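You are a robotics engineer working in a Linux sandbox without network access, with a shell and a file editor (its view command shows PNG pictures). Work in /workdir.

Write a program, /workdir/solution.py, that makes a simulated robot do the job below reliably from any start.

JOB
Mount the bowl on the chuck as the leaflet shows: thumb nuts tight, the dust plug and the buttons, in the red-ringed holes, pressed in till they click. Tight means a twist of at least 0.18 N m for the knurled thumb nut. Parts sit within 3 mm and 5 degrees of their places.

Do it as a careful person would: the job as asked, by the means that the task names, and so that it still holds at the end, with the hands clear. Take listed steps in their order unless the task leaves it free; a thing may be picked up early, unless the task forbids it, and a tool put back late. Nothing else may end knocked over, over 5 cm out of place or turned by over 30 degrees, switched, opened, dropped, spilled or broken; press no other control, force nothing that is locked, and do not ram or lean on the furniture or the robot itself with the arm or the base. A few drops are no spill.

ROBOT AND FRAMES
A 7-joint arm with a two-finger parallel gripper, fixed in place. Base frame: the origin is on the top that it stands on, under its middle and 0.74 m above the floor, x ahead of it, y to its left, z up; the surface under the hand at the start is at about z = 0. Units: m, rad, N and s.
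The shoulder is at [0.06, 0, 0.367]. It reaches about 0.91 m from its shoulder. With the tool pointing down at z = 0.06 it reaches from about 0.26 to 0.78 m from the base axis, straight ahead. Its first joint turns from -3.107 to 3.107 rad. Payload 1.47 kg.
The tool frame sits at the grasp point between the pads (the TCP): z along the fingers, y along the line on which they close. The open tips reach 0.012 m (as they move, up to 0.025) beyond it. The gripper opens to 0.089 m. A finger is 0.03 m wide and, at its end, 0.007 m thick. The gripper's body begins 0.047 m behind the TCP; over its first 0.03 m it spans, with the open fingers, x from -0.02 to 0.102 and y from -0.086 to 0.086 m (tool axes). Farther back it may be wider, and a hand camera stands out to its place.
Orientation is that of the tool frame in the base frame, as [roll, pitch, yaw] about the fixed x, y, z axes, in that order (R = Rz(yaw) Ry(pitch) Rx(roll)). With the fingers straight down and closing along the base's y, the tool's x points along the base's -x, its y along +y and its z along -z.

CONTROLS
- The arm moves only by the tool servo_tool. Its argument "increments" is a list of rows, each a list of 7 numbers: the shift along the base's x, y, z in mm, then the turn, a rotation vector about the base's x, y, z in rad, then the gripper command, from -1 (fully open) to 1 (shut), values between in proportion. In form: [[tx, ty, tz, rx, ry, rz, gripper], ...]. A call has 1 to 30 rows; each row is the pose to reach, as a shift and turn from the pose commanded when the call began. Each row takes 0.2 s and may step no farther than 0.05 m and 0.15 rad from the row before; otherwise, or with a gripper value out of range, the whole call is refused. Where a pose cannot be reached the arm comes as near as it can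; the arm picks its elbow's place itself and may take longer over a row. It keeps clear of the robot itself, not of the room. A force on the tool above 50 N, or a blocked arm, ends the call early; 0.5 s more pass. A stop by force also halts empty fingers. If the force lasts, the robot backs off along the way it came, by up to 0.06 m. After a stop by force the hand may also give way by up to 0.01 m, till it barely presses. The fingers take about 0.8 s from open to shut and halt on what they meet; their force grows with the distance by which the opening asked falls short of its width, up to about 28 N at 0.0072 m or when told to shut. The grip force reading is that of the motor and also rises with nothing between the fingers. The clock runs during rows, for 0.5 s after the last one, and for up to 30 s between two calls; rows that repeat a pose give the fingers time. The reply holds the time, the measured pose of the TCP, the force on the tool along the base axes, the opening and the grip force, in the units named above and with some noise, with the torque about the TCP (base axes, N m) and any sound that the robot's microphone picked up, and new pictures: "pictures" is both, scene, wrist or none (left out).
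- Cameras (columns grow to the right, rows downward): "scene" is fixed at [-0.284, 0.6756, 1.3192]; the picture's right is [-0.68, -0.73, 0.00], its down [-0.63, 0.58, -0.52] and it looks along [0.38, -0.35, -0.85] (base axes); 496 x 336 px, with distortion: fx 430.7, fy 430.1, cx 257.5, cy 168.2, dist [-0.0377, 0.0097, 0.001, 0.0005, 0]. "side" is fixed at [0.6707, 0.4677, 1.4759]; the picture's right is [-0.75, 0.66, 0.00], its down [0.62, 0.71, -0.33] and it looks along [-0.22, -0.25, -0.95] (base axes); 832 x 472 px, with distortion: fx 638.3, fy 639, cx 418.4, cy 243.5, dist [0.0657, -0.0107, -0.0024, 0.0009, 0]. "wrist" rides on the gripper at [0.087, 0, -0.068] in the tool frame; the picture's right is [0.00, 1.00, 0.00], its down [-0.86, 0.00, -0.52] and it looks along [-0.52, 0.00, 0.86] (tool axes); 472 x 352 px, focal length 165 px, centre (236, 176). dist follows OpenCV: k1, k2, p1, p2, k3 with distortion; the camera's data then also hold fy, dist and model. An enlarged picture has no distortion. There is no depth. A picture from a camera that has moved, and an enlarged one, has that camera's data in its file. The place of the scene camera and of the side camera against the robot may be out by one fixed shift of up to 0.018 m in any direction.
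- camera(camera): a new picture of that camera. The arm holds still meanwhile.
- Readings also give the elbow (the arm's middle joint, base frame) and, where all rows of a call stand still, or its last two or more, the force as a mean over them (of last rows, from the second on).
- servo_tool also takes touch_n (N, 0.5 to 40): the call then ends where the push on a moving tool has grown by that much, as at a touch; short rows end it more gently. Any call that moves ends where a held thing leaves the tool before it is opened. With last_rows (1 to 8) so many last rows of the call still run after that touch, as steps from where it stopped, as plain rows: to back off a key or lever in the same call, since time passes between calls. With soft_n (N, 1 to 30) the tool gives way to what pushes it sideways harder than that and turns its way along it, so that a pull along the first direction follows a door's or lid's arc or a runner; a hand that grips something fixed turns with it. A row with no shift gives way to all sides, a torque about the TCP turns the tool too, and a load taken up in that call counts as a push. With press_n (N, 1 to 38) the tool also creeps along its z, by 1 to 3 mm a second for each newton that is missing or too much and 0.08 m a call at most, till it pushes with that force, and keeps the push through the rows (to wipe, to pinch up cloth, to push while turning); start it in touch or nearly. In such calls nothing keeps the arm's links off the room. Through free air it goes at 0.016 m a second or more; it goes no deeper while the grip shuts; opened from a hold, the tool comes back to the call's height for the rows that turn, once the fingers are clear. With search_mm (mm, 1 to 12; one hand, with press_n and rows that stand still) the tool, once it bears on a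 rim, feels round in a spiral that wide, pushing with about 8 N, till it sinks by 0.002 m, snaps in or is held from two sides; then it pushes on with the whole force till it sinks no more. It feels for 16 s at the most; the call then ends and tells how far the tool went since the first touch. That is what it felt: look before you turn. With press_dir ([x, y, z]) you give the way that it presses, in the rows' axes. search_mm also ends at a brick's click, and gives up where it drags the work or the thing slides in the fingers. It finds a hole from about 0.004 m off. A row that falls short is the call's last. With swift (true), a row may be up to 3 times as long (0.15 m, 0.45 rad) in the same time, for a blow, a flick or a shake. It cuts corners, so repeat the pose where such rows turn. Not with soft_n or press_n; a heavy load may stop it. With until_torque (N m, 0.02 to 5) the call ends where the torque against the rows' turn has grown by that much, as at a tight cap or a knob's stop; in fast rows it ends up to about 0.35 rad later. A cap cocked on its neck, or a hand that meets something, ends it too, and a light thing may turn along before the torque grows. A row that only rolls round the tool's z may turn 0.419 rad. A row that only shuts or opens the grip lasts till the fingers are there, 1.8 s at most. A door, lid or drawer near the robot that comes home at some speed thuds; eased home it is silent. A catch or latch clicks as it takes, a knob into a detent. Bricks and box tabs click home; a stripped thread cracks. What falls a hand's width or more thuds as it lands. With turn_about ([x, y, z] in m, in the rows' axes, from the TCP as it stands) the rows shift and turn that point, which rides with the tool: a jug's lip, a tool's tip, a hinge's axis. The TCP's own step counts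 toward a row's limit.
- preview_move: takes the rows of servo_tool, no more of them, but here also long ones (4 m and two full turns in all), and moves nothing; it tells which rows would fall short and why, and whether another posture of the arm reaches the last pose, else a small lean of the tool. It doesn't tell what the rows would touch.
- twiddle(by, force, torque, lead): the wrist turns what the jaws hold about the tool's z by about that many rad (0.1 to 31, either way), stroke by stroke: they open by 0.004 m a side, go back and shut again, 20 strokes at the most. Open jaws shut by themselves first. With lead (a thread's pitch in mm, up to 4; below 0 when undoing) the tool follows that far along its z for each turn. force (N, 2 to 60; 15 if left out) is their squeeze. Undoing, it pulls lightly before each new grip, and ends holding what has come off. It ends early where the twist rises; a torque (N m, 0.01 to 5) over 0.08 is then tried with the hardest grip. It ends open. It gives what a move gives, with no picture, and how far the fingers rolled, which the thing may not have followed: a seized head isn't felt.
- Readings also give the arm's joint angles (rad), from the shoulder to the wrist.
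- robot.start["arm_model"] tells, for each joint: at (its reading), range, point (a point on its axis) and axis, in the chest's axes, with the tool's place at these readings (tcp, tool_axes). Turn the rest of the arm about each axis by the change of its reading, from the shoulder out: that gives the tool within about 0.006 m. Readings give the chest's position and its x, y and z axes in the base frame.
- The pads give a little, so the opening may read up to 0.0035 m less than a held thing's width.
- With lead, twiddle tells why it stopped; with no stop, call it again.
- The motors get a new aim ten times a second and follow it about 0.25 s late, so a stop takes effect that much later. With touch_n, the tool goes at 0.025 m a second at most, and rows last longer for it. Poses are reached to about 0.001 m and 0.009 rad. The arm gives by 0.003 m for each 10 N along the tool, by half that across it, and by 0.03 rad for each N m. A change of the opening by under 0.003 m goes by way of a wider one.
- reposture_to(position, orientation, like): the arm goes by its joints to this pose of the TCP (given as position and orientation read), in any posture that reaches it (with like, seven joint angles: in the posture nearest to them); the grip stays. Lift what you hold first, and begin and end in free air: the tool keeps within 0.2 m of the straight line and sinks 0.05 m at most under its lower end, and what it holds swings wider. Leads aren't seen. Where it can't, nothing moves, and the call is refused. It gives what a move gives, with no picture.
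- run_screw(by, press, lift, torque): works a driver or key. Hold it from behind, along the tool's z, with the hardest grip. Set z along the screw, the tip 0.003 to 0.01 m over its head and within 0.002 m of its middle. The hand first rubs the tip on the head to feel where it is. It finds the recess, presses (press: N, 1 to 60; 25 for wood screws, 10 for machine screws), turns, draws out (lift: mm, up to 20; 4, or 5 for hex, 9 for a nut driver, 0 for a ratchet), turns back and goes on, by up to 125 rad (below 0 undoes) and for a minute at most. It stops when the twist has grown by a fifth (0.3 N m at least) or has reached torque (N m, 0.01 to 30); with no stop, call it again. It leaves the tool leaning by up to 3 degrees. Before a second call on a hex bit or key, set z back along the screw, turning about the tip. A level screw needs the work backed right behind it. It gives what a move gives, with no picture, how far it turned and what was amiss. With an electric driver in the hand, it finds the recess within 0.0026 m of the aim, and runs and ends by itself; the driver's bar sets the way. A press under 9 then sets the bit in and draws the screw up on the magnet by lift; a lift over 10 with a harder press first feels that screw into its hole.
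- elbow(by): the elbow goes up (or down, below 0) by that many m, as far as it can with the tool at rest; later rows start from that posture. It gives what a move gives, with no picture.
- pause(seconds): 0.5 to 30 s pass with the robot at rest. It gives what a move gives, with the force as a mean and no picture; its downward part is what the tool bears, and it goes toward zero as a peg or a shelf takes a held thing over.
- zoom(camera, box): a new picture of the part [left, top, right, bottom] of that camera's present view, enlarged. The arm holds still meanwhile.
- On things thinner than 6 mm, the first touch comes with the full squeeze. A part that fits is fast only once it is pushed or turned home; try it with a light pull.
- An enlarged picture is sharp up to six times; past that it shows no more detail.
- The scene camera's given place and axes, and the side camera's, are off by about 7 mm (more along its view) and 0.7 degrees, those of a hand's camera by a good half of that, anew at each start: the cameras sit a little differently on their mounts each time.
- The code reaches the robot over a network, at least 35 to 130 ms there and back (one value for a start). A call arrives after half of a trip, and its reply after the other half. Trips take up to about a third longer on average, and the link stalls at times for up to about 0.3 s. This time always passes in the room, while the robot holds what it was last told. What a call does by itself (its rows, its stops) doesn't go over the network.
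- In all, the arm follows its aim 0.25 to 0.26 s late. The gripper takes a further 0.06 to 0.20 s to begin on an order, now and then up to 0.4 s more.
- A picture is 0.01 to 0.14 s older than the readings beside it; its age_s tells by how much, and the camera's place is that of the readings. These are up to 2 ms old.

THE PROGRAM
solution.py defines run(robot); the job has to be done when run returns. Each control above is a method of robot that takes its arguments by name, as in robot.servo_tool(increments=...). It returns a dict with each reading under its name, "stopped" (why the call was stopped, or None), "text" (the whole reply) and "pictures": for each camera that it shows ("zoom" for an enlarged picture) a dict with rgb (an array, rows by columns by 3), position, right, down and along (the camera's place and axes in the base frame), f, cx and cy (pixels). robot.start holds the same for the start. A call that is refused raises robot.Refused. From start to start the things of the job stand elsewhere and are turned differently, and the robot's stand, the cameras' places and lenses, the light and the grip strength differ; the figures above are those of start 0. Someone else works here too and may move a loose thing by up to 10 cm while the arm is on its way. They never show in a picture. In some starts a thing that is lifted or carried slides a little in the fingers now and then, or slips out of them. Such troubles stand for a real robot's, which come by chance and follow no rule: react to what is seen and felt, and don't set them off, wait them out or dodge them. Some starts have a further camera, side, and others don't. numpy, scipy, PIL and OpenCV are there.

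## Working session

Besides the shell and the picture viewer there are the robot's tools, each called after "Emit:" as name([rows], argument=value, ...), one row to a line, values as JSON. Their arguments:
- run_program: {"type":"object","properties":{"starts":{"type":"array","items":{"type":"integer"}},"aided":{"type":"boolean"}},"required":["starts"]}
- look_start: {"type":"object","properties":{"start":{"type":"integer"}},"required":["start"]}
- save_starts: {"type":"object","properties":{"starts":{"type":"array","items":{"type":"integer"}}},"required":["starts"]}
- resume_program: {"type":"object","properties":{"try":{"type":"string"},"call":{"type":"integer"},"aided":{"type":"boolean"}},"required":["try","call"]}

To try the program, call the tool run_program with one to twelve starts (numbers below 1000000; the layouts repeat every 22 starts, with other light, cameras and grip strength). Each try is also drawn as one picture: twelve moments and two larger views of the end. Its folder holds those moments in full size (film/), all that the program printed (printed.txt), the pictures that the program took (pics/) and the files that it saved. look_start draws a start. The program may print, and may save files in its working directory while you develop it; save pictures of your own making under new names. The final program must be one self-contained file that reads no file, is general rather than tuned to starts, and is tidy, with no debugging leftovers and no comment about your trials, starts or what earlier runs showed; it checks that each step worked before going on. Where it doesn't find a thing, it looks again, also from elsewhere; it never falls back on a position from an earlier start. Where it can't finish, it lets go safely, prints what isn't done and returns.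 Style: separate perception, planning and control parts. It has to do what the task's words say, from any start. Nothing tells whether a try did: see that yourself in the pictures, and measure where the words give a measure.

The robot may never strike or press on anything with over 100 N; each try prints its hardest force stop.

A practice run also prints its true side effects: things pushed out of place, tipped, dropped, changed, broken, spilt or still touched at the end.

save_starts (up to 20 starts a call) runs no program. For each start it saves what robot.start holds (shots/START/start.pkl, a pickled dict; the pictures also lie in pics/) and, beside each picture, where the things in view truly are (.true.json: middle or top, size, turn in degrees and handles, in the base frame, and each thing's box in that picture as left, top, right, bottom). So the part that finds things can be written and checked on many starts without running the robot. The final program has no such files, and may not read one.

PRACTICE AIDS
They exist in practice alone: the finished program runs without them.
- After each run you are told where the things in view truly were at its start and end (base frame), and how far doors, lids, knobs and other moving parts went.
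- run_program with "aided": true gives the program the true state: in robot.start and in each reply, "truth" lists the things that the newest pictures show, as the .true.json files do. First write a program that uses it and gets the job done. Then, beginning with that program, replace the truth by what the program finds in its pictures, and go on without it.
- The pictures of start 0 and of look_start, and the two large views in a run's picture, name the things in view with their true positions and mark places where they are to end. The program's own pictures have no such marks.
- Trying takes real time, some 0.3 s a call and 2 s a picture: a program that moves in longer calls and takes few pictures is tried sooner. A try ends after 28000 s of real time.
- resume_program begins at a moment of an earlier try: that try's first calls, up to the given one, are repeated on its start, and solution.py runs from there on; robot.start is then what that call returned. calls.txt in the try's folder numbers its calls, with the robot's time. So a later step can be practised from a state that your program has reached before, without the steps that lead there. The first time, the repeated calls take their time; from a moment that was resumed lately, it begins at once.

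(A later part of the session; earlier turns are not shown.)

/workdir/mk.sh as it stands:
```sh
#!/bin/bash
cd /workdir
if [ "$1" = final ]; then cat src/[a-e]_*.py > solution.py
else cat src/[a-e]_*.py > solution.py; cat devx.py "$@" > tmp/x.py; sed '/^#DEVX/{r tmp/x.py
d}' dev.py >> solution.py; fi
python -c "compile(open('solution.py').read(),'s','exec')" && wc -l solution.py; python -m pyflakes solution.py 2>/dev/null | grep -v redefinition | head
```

```bash
cd /workdir && cat src/c_plan.py src/d_arm.py; cat devres.py; cat devx.py; cat dev.py
```

```text
# =============================================================================
# Planning: postures, clearances, routes and grasps
# =============================================================================

class Chain:
    """Forward and inverse kinematics of the arm, for many postures at once."""

    ROLL_JOINTS = [0, 2, 4, 6]

    def __init__(self, start):
        model, chest = start["arm_model"], np.array(start["chest position"])
        self.low, self.high = np.array(model["range"]).T
        self._describe(np.array(model["axis"]), np.array(model["point"]) + chest)
        tool = shift(*(model["tcp"] + chest))
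        tool[:3, :3] = Rotation.from_matrix(np.array(model["tool_axes"]).T).as_matrix()
        upright = self.links(-np.array([model["at"]]))[0]
        self._describe(np.einsum("jab,jb->ja", upright[:, :3, :3], self.axes),
                       np.array([apply(link, point) for link, point in zip(upright, self.points)]))
        self.tool = upright[-1] @ tool

    def _describe(self, axes, points):
        self.axes, self.points = axes / np.linalg.norm(axes, axis=1, keepdims=True), points
        self.cross = np.cross(np.eye(3), self.axes[:, None])

    def links(self, postures):
        """The motion of each link away from the upright posture: (postures, 7, 4, 4)."""
        angle = postures[:, :, None, None]
        turn = np.eye(3) + np.sin(angle) * self.cross + (1 - np.cos(angle)) * (self.cross @ self.cross)
        motion = np.zeros((len(postures), 7, 4, 4))
        motion[..., :3, :3], motion[..., 3, 3] = turn, 1
        motion[..., :3, 3] = self.points - np.einsum("njab,jb->nja", turn, self.points)
        for joint in range(1, 7):
            motion[:, joint] = motion[:, joint - 1] @ motion[:, joint]
        return motion

    def tool_poses(self, postures):
        return self.links(np.atleast_2d(postures))[:, -1] @ self.tool

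    def solve(self, goals, seeds):
        """The postures next to the seeds that reach the goal poses, and which of them do."""
        postures = np.array(seeds, float)
        goals = np.broadcast_to(goals, (len(postures), 4, 4))
        busy = np.arange(len(postures))
        for _ in range(45):
            links = self.links(postures[busy])
            tool = links[:, -1] @ self.tool
            turn = Rotation.from_matrix(goals[busy, :3, :3] @ tool[:, :3, :3].transpose(0, 2, 1))
            error = np.hstack([goals[busy, :3, 3] - tool[:, :3, 3], 0.3 * turn.as_rotvec()])
            axes = np.einsum("njab,jb->nja", links[..., :3, :3], self.axes)
            points = np.einsum("njab,jb->nja", links[..., :3, :3], self.points) + links[..., :3, 3]
            jacobian = np.concatenate([np.cross(axes, tool[:, None, :3, 3] - points), 0.3 * axes], -1)
            gram = jacobian.transpose(0, 2, 1) @ jacobian + 2e-4 * np.eye(6)
            step = (jacobian @ np.linalg.solve(gram, error[..., None]))[..., 0]
            postures[busy] += step / np.maximum(1, np.abs(step).max(1, keepdims=True) / 0.5)
            busy = busy[np.abs(error).max(1) > 2e-4]
            if not len(busy):
                break
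        reached = np.ones(len(postures), bool)
        reached[busy] = False
        return postures, reached

    def room_to_limits(self, postures):
        return np.minimum(postures - self.low, self.high - postures).min(-1)

    def postures_for(self, goals, unusual):
        """Postures within the joint ranges that reach the goals, and the goal of each.

        The usual posture has the elbow over the line to the hand and the wrist not turned over."""
        each = 48 if unusual else 1
        owners = np.repeat(np.arange(len(goals)), each)
        goals = np.asarray(goals)[owners]
        wrist = (goals[:, :2, 3] - 0.25 * goals[:, :2, 2] - ARM_FOOT).T
        lean = 2.2 * (np.linalg.norm(wrist, axis=0) - 0.4)
        seeds = np.zeros((len(goals), 7))
        seeds[:, 0], seeds[:, 1], seeds[:, 3], seeds[:, 5] = bearing(wrist), lean, 2 - np.maximum(lean, 0), 1
        if unusual:
            seeds += np.random.default_rng(0).uniform(-1, 1, seeds.shape) * (1.6, 1.0, 1.5, 0.5, 3.1, 0, 0)
            seeds[:, 5] = np.cos(seeds[:, 4])
        offset = self.tool_poses(seeds)[:, :3, :3].transpose(0, 2, 1) @ goals[:, :3, :3]
        seeds[:, 6] = np.arctan2(offset[:, 1, 0] - offset[:, 0, 1], offset[:, 0, 0] + offset[:, 1, 1])
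        postures, reached = self.solve(goals, seeds)
        postures[:, self.ROLL_JOINTS] = wrap(postures[:, self.ROLL_JOINTS])
        keep = reached & (self.room_to_limits(postures) > 0.06) & (np.abs(postures[:, 2]) < 2)
        return postures[keep], owners[keep]


def carried(tools, balls):
    """The centres of balls that ride on the tool, for each of its poses."""
    return balls[:, :3] @ tools[:, :3, :3].transpose(0, 2, 1) + tools[:, None, :3, 3]


def lowest(tools, balls):
    return (carried(tools, balls)[..., 2] - balls[:, 3]).min(1)


class Space:
    """The solids of the room, and the room that they leave to the hand and the arm."""

    FAR = 0.03
    SHYNESS = 0.012               # the robot keeps this far from its own column

    def __init__(self, chain, solids, walls):
        self.chain, self.solids, self.walls = chain, solids, walls
        self.links = ARM_BALLS[:, 0].astype(int)

    def _gaps(self, centres, radii, solids):
        """Per row of balls, the least distance to the solids and the walls, up to FAR."""
        gaps = np.full(len(centres), self.FAR)
        middle = centres.mean(1)
        extent = (np.sqrt(((centres - middle[:, None]) ** 2) @ np.ones(3)) + radii).max(1) + self.FAR
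        bottom = (centres[..., 2] - radii).min(1) - self.FAR
        for solid in solids:
            near = np.nonzero((solid.distance(middle) < extent) & (solid.top > bottom))[0]
            if len(near):
                gaps[near] = np.minimum(gaps[near], (solid.distance(centres[near]) - radii).min(1))
        for normal, offset in self.walls:
            gaps = np.minimum(gaps, (offset - centres[..., :2] @ normal - radii).min(1))
        return gaps

    def hand_gaps(self, tools, balls):
        """Clearance of balls that ride on the tool from all but the table."""
        return self._gaps(carried(tools, balls), balls[:, 3], self.solids + STAND)

    def headroom(self, points):
        """The mean room that a hand has over these points, at the level of the stand's plate and of the jaws."""
        lifted = points * (1, 1, 0) + 0.09 * UP
        return np.min([solid.distance(lifted) for solid in self.solids + STAND], 0).clip(max=0.06).mean()

    def arm_gaps(self, postures, balls):
        """Clearance of the arm's links from the room, the stand and the arm itself."""
        links = self.chain.links(postures)
        motion, radii = links[:, self.links], ARM_BALLS[:, 4]
        centres = np.einsum("nkab,kb->nka", motion[..., :3, :3], ARM_BALLS[:, 1:4]) + motion[..., :3, 3]
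        moving, inner, outer = self.links >= 1, self.links <= 1, self.links >= 4
        gaps = self._gaps(centres[:, moving], radii[moving] + 0.01, self.solids)
        gaps = np.minimum(gaps, self._gaps(centres[:, moving], radii[moving], STAND[:3] + STAND[4:]))
        gaps = np.minimum(gaps, (centres[..., 2] - radii).min(1) - 0.005)
        tools, coarse = links[:, -1] @ self.chain.tool, balls[balls[:, 3] > 0]
        ends, sizes = np.concatenate([centres[:, outer], carried(tools, coarse)], 1), np.r_[radii[outer], coarse[:, 3]]
        gaps = np.minimum(gaps, self._gaps(ends, sizes + self.SHYNESS, STAND[3:4]))
        apart = np.linalg.norm(ends[:, :, None] - centres[:, None, inner], axis=-1)
        return np.minimum(gaps, (apart - sizes[:, None] - radii[inner]).min((1, 2)))

    def gaps(self, postures, balls):
        """Clearance of the whole robot, with what it holds."""
        tools = self.chain.tool_poses(postures)
        return np.min([self.hand_gaps(tools, balls), lowest(tools, balls), self.arm_gaps(postures, balls)], 0)


class Router:
    """Finds a way through joint space that keeps the robot clear and the hand low."""

    MARGIN = 0.022
    CEILING = 0.5
    LEVERS = np.array([0.6, 0.6, 0.45, 0.5, 0.3, 0.3, 0.13])

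    def __init__(self, space, balls, start, goal):
        self.space, self.chain, self.balls = space, space.chain, balls
        self.ends = np.array([start, goal])
        self.end_gaps = space.gaps(self.ends, balls)

    @classmethod
    def length(cls, first, second):
        return np.linalg.norm((first - second) * cls.LEVERS, axis=-1)

    def is_free(self, first, second):
        """Whether the straight way keeps the margin, which may shrink to that of the route's ends."""
        postures = np.linspace(first, second, int(self.length(first, second) / 0.015) + 2)
        if self.chain.tool_poses(postures)[1:-1, 2, 3].max(initial=0) > self.CEILING:
            return False
        asked = self.end_gaps - 0.002 + 0.1 * self.length(postures[:, None], self.ends)
        asked = np.minimum(self.MARGIN, asked.min(1))
        return all((self.space.gaps(postures[part], self.balls) >= asked[part]).all()
                   for part in (slice(None, None, -5), slice(None)))

    def find(self):
        """The postures to pass, the goal last; None where there is no way."""
        start, goal = self.ends
        if self.is_free(start, goal):
            return self._split([start, goal])
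        drawn_in = [np.array([end[0], -0.45, 0, 2.5, 0, np.pi - 2.05, end[6]]) for end in self.ends]
        for middle, level in itertools.product(([], drawn_in), (0.16, 0.22, 0.3, 0.37)):
            tools = self.chain.tool_poses(self.ends)
            tools[:, 2, 3] = np.maximum(tools[:, 2, 3], level)
            raised, reached = self.chain.solve(tools, self.ends)
            usable = reached & (self.chain.room_to_limits(raised) > 0.02)
            first, last = np.where(usable[:, None], raised, self.ends)
            route = [start, first, *middle, last, goal]
            if all(self.is_free(*leg) for leg in zip(route, route[1:])):
                return self._split(self._shorten(route))
        route = self._grow_trees()
        return route and self._split(self._shorten(route))

    def _shorten(self, route):
        if len(route) <= 2:
            return route
        ahead = next((i for i in range(len(route) - 1, 1, -1) if self.is_free(route[0], route[i])), 1)
        return [route[0]] + self._shorten(route[ahead:])

    def _split(self, route):
        """The route after its start, in legs on which the tool keeps near the straight line."""
        stops = []
        for first, second in zip(route, route[1:]):
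            way = self.chain.tool_poses(np.linspace(first, second, 9))[:, :3, 3]
            stray = np.linalg.norm(way - np.linspace(way[0], way[-1], 9), axis=1).max()
            if stray > 0.12 or way[:, 2].min() < min(way[0, 2], way[-1, 2]) - 0.03:
                stops += self._split([first, (first + second) / 2, second])
            else:
                stops.append(second)
        return stops

    def _grow_trees(self):
        """Grows random trees from both ends till they meet."""
        random = np.random.default_rng(0)
        trees = [[[end]] for end in self.ends]
        for attempt in range(700):
            own, other = trees[attempt % 2], trees[1 - attempt % 2]
            aim = self.ends[0] + random.random() * (self.ends[1] - self.ends[0])
            aim = aim + random.normal(0, 0.3 + attempt / 700, 7)
            aim = np.clip(aim, self.chain.low + 0.06, self.chain.high - 0.06)
            branch = min(own, key=lambda path: self.length(path[-1], aim))
            aim = branch[-1] + (aim - branch[-1]) * min(1, 0.25 / self.length(branch[-1], aim))
            if self.is_free(branch[-1], aim):
                own.append(branch + [aim])
                meeting = min(other, key=lambda path: self.length(path[-1], aim))
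                if self.is_free(aim, meeting[-1]):
                    route = own[-1] + meeting[::-1]
                    return route if attempt % 2 == 0 else route[::-1]
        return None


# =============================================================================
# Control: the arm's motions, the hand camera, and the steps of the job
# =============================================================================

class Setback(Exception):
    """A step went wrong in a way that calls for a new look and another try."""


class NoHold(Setback):
    """A part cannot be grasped the way it lies."""


class Stuck(Exception):
    """The job cannot go on."""


class Arm:
    """The robot's controls in terms of tool poses and gripper openings.

    `tool` is the measured pose, and `aim` the commanded one, from which the rows of a call count."""

    def __init__(self, robot):
        self.robot = robot
        self.chain = Chain(robot.start)
        self.asked_opening = FULL_OPENING
        self.clicks = 0
        self.note(robot.start)
        self.aim = self.tool

    def note(self, reply):
        self.tool = pose(reply["position"], Rotation.from_euler("xyz", reply["orientation"]).as_rotvec())
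        self.posture = np.array(reply["joint angles"])
        self.opening, self.force = reply["grip_width"], np.linalg.norm(reply["force"])
        self.clicks += any(sound in str(reply.get("heard")) for sound in ("snap", "click"))
        return reply

    def _arrived(self, reply, goal):
        """Notes the reply to a move, and tells whether the tool got to its goal."""
        self.note(reply)
        miss = np.linalg.norm(pose_gap(self.tool, goal)[0])
        fell_short = "out of reach" in reply["text"] and miss > 0.002
        self.aim = self.tool if reply["stopped"] or fell_short else goal
        return not reply["stopped"] and miss < 0.006

    def _rows(self, tools):
        command = float(np.clip(1 - 2 * self.asked_opening / FULL_OPENING, -1, 1))
        gaps = [pose_gap(self.aim, tool) for tool in tools]
        return [[*map(float, 1000 * move), *map(float, turn), command] for move, turn in gaps]

    def _servo(self, tools, **options):
        return self.robot.servo_tool(increments=self._rows(tools), **options)

    def can_pass(self, tools):
        """Asks the robot whether it can pass these poses, which differ by shifts alone."""
        legs = [np.linspace(first, second, 6)[1:] for first, second in zip([self.aim, *tools], tools)]
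        return "would fall short" not in self.robot.preview_move(increments=self._rows(np.concatenate(legs)))["text"]

    def move(self, goal, step=0.03, **options):
        """Moves the tool in a straight line; tells whether it got there without being stopped."""
        start, (move, turn) = self.aim, pose_gap(self.aim, goal)
        count = int(max(np.linalg.norm(move) / step, np.linalg.norm(turn) / 0.12)) + 1
        tools = [pose(start[:3, 3] + share * move, share * turn) @ shift(*-start[:3, 3]) @ start
                 for share in np.arange(1, count + 1) / count]
        calls = [tools[first:first + 30] for first in range(0, count, 30)]
        return all(self._arrived(self._servo(rows, **options), rows[-1]) for rows in calls)

    def rise_to(self, height, step=0.01):
        return self.tool[2, 3] > height or self.move(shift(z=height - self.tool[2, 3]) @ self.aim, step)

    def swing(self, posture, halvings=3):
        """Goes to a posture by the joints, in shorter legs if need be; tells whether it got there."""
        tool = self.chain.tool_poses(posture)[0]
        angles = Rotation.from_matrix(tool[:3, :3]).as_euler("xyz")
        try:
            reply = self.robot.reposture_to(position=tool[:3, 3].tolist(), orientation=angles.tolist(),
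                                            like=posture.tolist())
        except self.robot.Refused:
            if not halvings:
                return self.move(tool)
            return all(self.swing(stop, halvings - 1) for stop in ((self.posture + posture) / 2, posture))
        return self._arrived(reply, tool)

    def open_to(self, opening):
        if opening != self.asked_opening:
            self.asked_opening = opening
            self.note(self._servo([self.aim] * (1 if opening else 2)))

    def shut(self):
        self.open_to(0.0)

    def holds(self, width):
        return width - 0.0045 < self.opening < width + 0.002

    def feel_for_hole(self, force, search_mm):
        """Feels round in a spiral till what the tool holds sinks, and presses that down."""
        self.note(self._servo([self.aim] * 5, press_n=force, press_dir=[0, 0, -1], search_mm=search_mm))
        self.aim = self.tool

    def twiddle(self, lead, torque):
        """Turns what is between the fingers clockwise for a while.

        Gives the number of turns, and the twist at which it would turn no farther:
        0 if it still turns, None if the arm gave up."""
        reply = self.note(self.robot.twiddle(by=31, lead=1000 * lead, torque=torque))
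        self.aim, self.asked_opening = self.tool, self.opening
        turns, stopped = reply.get("fingers rolled", 0) / (2 * np.pi), reply["stopped"]
        if not stopped:
            return turns, 0.0
        slipped_at = re.search(r"at about ([\d.]+) N m", stopped)
        return turns, float(slipped_at[1]) if slipped_at else torque if "torque" in stopped else None


class Eye:
    """The hand camera. Its pose is reckoned from the tool's, and corrected by its seat on the hand."""

    def __init__(self, robot, arm):
        self.robot, self.arm = robot, arm
        self.lens = View(robot.start["pictures"]["wrist"])
        self.mount = np.linalg.inv(arm.tool) @ self.lens.given
        self.seat = np.eye(4)

    def _take(self, centre, zoom):
        half = self.lens.size / 2 / zoom
        centre = np.clip(centre, half, self.lens.size - half)
        reply = self.robot.zoom(camera="wrist", box=np.r_[centre - half, centre + half].tolist())
        view = View(reply["pictures"]["zoom"], self.lens)
        view.given = self.arm.tool @ self.mount
        view.hand = [apply(self.arm.tool, piece) for piece in hand_pieces(self.arm.opening)]
        return self.corrected(view)

    def corrected(self, view):
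        return view.place(view.given @ self.seat)

    def halves(self):
        """The two halves of the view ahead of the fingers."""
        return [self._take((x, 0), 1.68) for x in (0, self.lens.size[0])]

    def close_up(self, point, radius):
        """A picture that just shows this much round a point."""
        frame = self.arm.tool @ self.mount @ self.seat
        distance = np.linalg.norm(point - frame[:3, 3])
        zoom = self.lens.size[1] / 2 / self.lens.focal[0] * distance / radius
        return self._take(self.lens.project(point, frame), np.clip(zoom, 1, 6))
STATE = True
_restore = restore
def restore(spy, S):
    return _restore(spy, STATE_A if spy.r.start['clock'] < 1000 else STATE_B)
_fp = find_perched
def find_perched(views, kind, scene, frame, reach, without=None):
    f = _fp(views, kind, scene, frame, reach, without)
    say('perched', kind.name, len(views), f and f.middle); return f
def main(job):
    n = len(job.scene.mounted); kind = job.seats[n].kind
    job.scene.things = [t for t in job.scene.things if t.kind is not kind]
    job.arm.asked_opening = job.arm.opening; job.arm.rise_to(.2)
    job.mount(job.seats[n])
_note = Scene.note
def note(self, view):
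    _note(self, view)
    self.things = [t for t in self.things if t.kind is not BUTTON or CUR.get('fetched') or np.linalg.norm(t.spot[:2, 3] - (.267, -.355)) < .07]
Scene.note = note
_pd = Handler.put_down
def put_down(self):
    t = _pd(self); CUR['fetched'] = True; return t
Handler.put_down = put_down
def main(job): job.run()
def keep(tag, job, *more):
    DATA.append(dict(tag=tag, pic=CUR['pic'], tool=job.arm.tool.copy(), opening=job.arm.opening, cam=job.eye.mount @ job.eye.seat,
                     cast=job.eye.lens.cast, level=job.eye.lens.level, truth=CUR.get('truth'), call=N[0], more=more))
_slid = Handler.jaw_has_slid
def has_slid(self):
    k, before = self.hold.kind, self.hold.tool.copy(); r = _slid(self)
    keep('hand', self, k.name, before)
    if r:
        m, t = pose_gap(np.linalg.inv(before), np.linalg.inv(self.hold.tool)); log('   slid', k.name, np.round(m * 1e3, 1), 'pitch %.1f' % np.degrees(t[1]))
    return r
Handler.jaw_has_slid = has_slid
_sm = shows_mounted
def shows_mounted(view, seat):
    c = _sm(view, seat); keep('seat', CUR['job'], seat.kind.name, seat.frame)
    if not c: say('not seen', seat.kind.name)
    return c
_rr = red_rings
def red_rings(view, jaw, leeway):
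    r = _rr(view, jaw, leeway)
    if leeway < .005: log('   rings', [None if x is None else np.round(1e3 * (apply(np.linalg.inv(jaw), x) - h)[:2], 1) for x, h in zip(r, RED_HOLES)]); keep('rings', CUR['job'], jaw)
    return r
_pt = Job.press_top
def press_top(self, seat, force):
    e = _pt(self, seat, force); log('   top excess %.1f' % (e * 1e3), seat.kind.name, force); return e
Job.press_top = press_top
_ins = Job.insert
def insert(self, kind, goal):
    n = N[0]; ok = _ins(self, kind, goal); log('   insert', kind.name, ok, 'calls', N[0] - n, 'off', np.round(1e3 * (self.arm.tool - goal)[:3, 3], 1))
    if not ok: say('insert failed', kind.name)
    return ok
Job.insert = insert
_cu = Eye.close_up
def close_up(self, point, radius):
    v = _cu(self, point, radius); v.call = N[0]; v.rec = dict(pic=CUR['pic'], tool=self.arm.tool.copy(), opening=self.arm.opening, cam=self.mount @ self.seat, cast=self.lens.cast, level=self.lens.level, truth=CUR.get('truth'), call=N[0]); return v
Eye.close_up = close_up
_me = measure
def measure(views, guess, leeway, fine=True):
    t, m = _me(views, guess, leeway, fine)
    if fine:
        tr = [x for v in views for x in v.rec['truth'] or [] if np.linalg.norm(np.array(x['centre']) - t.middle) < .012]
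        log('   measured', t.stance, '%.2f' % m, 'head %.0f' % np.degrees(t.heading), 'true tilt %s err %s' % (tr[0]['tilt'], np.round(1e3 * (t.middle - tr[0]['centre']), 1)) if tr else '')
        if guess.kind.topples: DATA.append(dict(tag='measure', kind=guess.kind.name, guess=guess.spot, recs=[v.rec for v in views], true=tr[0] if tr else None, found=(t.stance, t.spot)))
    return t, m


# ---- development wrapper (not part of the final program) ----
import pickle, time, traceback, os
np.set_printoptions(precision=4, suppress=True, linewidth=200)
LOG = []; DATA = []; N = [0]; CUR = {}
def log(*a):
    LOG.append(' '.join(map(str, a)))
def say(*a):
    log('!!', *a); CUR['said'] = CUR.get('said', 0) + 1
    if CUR['said'] < 9 or a[0] != 'setback:': print('[%d]' % N[0], *a)
SKIP = {"joints allow a turn about the tool's z of",'text','pictures','truth','elbow','chest position','chest axes','joint angles','clock','position','orientation','force','moment','grip_width','grip_force','stopped','mean force','stops so far'}
class Spy:
    def __init__(s, robot): s.r = robot; s.start = robot.start; s.Refused = robot.Refused
    def __getattr__(s, name):
        def call(**k):
            N[0] += 1
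            try: r = getattr(s.r, name)(**k)
            except s.r.Refused as e:
                log('REFUSED', name, str(e)[:150]); N[0] -= 1; raise
            if 'truth' in r: CUR['truth'] = r['truth']
            if name == 'zoom': CUR['pic'] = r['pictures']['zoom']; log(N[0], 'zoom', np.round(k['box']), r.get('position')); return r
            if 'position' not in r:
                if 'short' in r['text']: log(N[0], name, r['text'][:200])
                return r
            opts = {a: b for a, b in k.items() if a not in ('increments', 'position', 'orientation', 'like')}
            if name == 'servo_tool': opts = (len(k['increments']), np.round(k['increments'][-1][:3], 1).tolist(), round(k['increments'][-1][6], 2), opts)
            if name == 'reposture_to':
                opts = np.round(k['like'], 2)
                if np.abs(np.array(r['joint angles']) - k['like']).max() > .15: log('   posture differs', np.round(r['joint angles'], 2))
            if name == 'twiddle' or 'out of reach' in r['text']: log('   joints', np.round(r['joint angles'], 2), r.get("joints allow a turn about the tool's z of"))
            log(N[0], '%.0fs' % r['clock'], name, opts, '->', r['position'], 'F', r.get('mean force', r['force']), 'M', r['moment'], 'w %.1f g%.0f' % (r['grip_width'] * 1e3, r['grip_force']), (r['stopped'] or '')[:75], {a: b for a, b in r.items() if a not in SKIP and not a.startswith('stopped')} or '')
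            return r
        return call
def traced(cls, name, show=lambda *a: ''):
    f = getattr(cls, name)
    def g(self, *a, **k):
        log('==', name, show(self, *a)); return f(self, *a, **k)
    setattr(cls, name, g)
D_ = lambda t: '%s %s %s' % (t.kind.name, t.stance, t.spot[:2, 3])
traced(Handler, 'inspect', lambda s, t: D_(t)); traced(Handler, 'take', lambda s, t, seat: D_(t)); traced(Handler, 'put_down', lambda s: s.hold.ends); traced(Handler, 'make_room')
traced(Handler, 'search', lambda s, k, *a: k.name); traced(Job, 'fit', lambda s, t: D_(t)); traced(Job, 'mount', lambda s, t: t.kind.name)
_rec = Handler.recover
def recover(self, thing, setback):
    say('setback:', setback, D_(thing) if thing else ''); return _rec(self, thing, setback)
Handler.recover = recover
_trav = Handler.travel
def travel(self, ways):
    w = _trav(self, ways)
    if w is None: log('   no way')
    elif len(w.poses) == 6: log('   shove', w.poses[2][:3, 3], w.poses[3][:3, 3], 'cost %.1f' % w.cost)
    elif w.hold is not None:
        g = w.poses[2]; log('   way: ends', w.hold.ends, 'cost %.1f tilt %.2f open %.0f' % (w.cost, np.arccos(min(1, -g[2, 2])) * np.sign(g[2, 0]), 1e3 * (w.opening - w.hold.width)), 'goal', g[:3, 3])
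    return w
Handler.travel = travel
def dump(job):
    T = lambda t: dict(vars(t), kind=t.kind.name); sc = job.scene; lens = job.eye.lens
    return dict(tag='state', call=N[0], start={k: v for k, v in job.arm.robot.start.items() if k in ('arm_model', 'chest position')},
                chuck=job.chuck, seat=job.eye.seat, mount=job.eye.mount, lens={k: getattr(lens, k) for k in ('size', 'focal', 'centre', 'cast', 'level', 'frame', 'given')},
                bare=np.packbits(sc.table.bare), outline=sc.table.outline, fixed=[(s.frame, tuple(s.half)) for s in sc.fixed], things=[T(t) for t in sc.things],
                seats=[T(t) for t in job.seats], mounted=[job.seats.index(t) for t in sc.mounted], opening=job.arm.asked_opening)
def restore(spy, S):
    K = {k.name: k for k in KINDS}; T = lambda d: Thing(**dict(d, kind=K[d['kind']])); new = lambda c, **k: (lambda o: (o.__dict__.update(k), o)[1])(c.__new__(c))
    spy.start = dict(spy.pause(seconds=0.5), **S['start']); arm = Arm(spy); arm.asked_opening = S['opening']
    pts = level_grid(shift(0.2, 0), 1.0, TableMap.STEP); n = pts.shape[0]
    sc = Scene(new(TableMap, points=pts, bare=np.unpackbits(S['bare'])[:n * n].reshape(n, n) > 0, outline=S['outline']), [Solid(*s) for s in S['fixed']])
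    job = new(Job, arm=arm, eye=new(Eye, robot=spy, arm=arm, lens=new(View, **S['lens']), mount=S['mount'], seat=S['seat']), scene=sc, planner=Planner(arm.chain, sc),
              hold=None, taken=None, chuck=S['chuck'], seats=[T(t) for t in S['seats']])
    sc.things = [T(t) for t in S['things']]; sc.mounted = [job.seats[i] for i in S['mounted']]
    return job
_mount = Job.mount
def mount(self, seat):
    DATA.append(dump(self)); return _mount(self, seat)
Job.mount = mount
STATE = None
#DEVX
def run(robot):
    t0 = time.time(); spy = Spy(robot)
    try:
        job = restore(spy, STATE) if STATE else Job(spy); CUR['job'] = job; main(job); say('done')
    except Stuck as e: say('STUCK', e, job.left_to_do())
    except Exception: say(traceback.format_exc()[-900:])
    finally:
        try: job.stand_clear()
        except Exception: say(traceback.format_exc()[-400:])
        print('calls', N[0], 'real %.0fs' % (time.time() - t0), 'cpu %.0fs' % time.process_time())
        open('log.txt', 'w').write('\n'.join(LOG)); pickle.dump(DATA, open('data.pkl', 'wb'))
```

```bash
cd /workdir && ./mk.sh final && cmp solution.py final_v8.py && echo identical; awk 'length>120' solution.py | wc -l
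```

```text
2199 solution.py
identical
0
```

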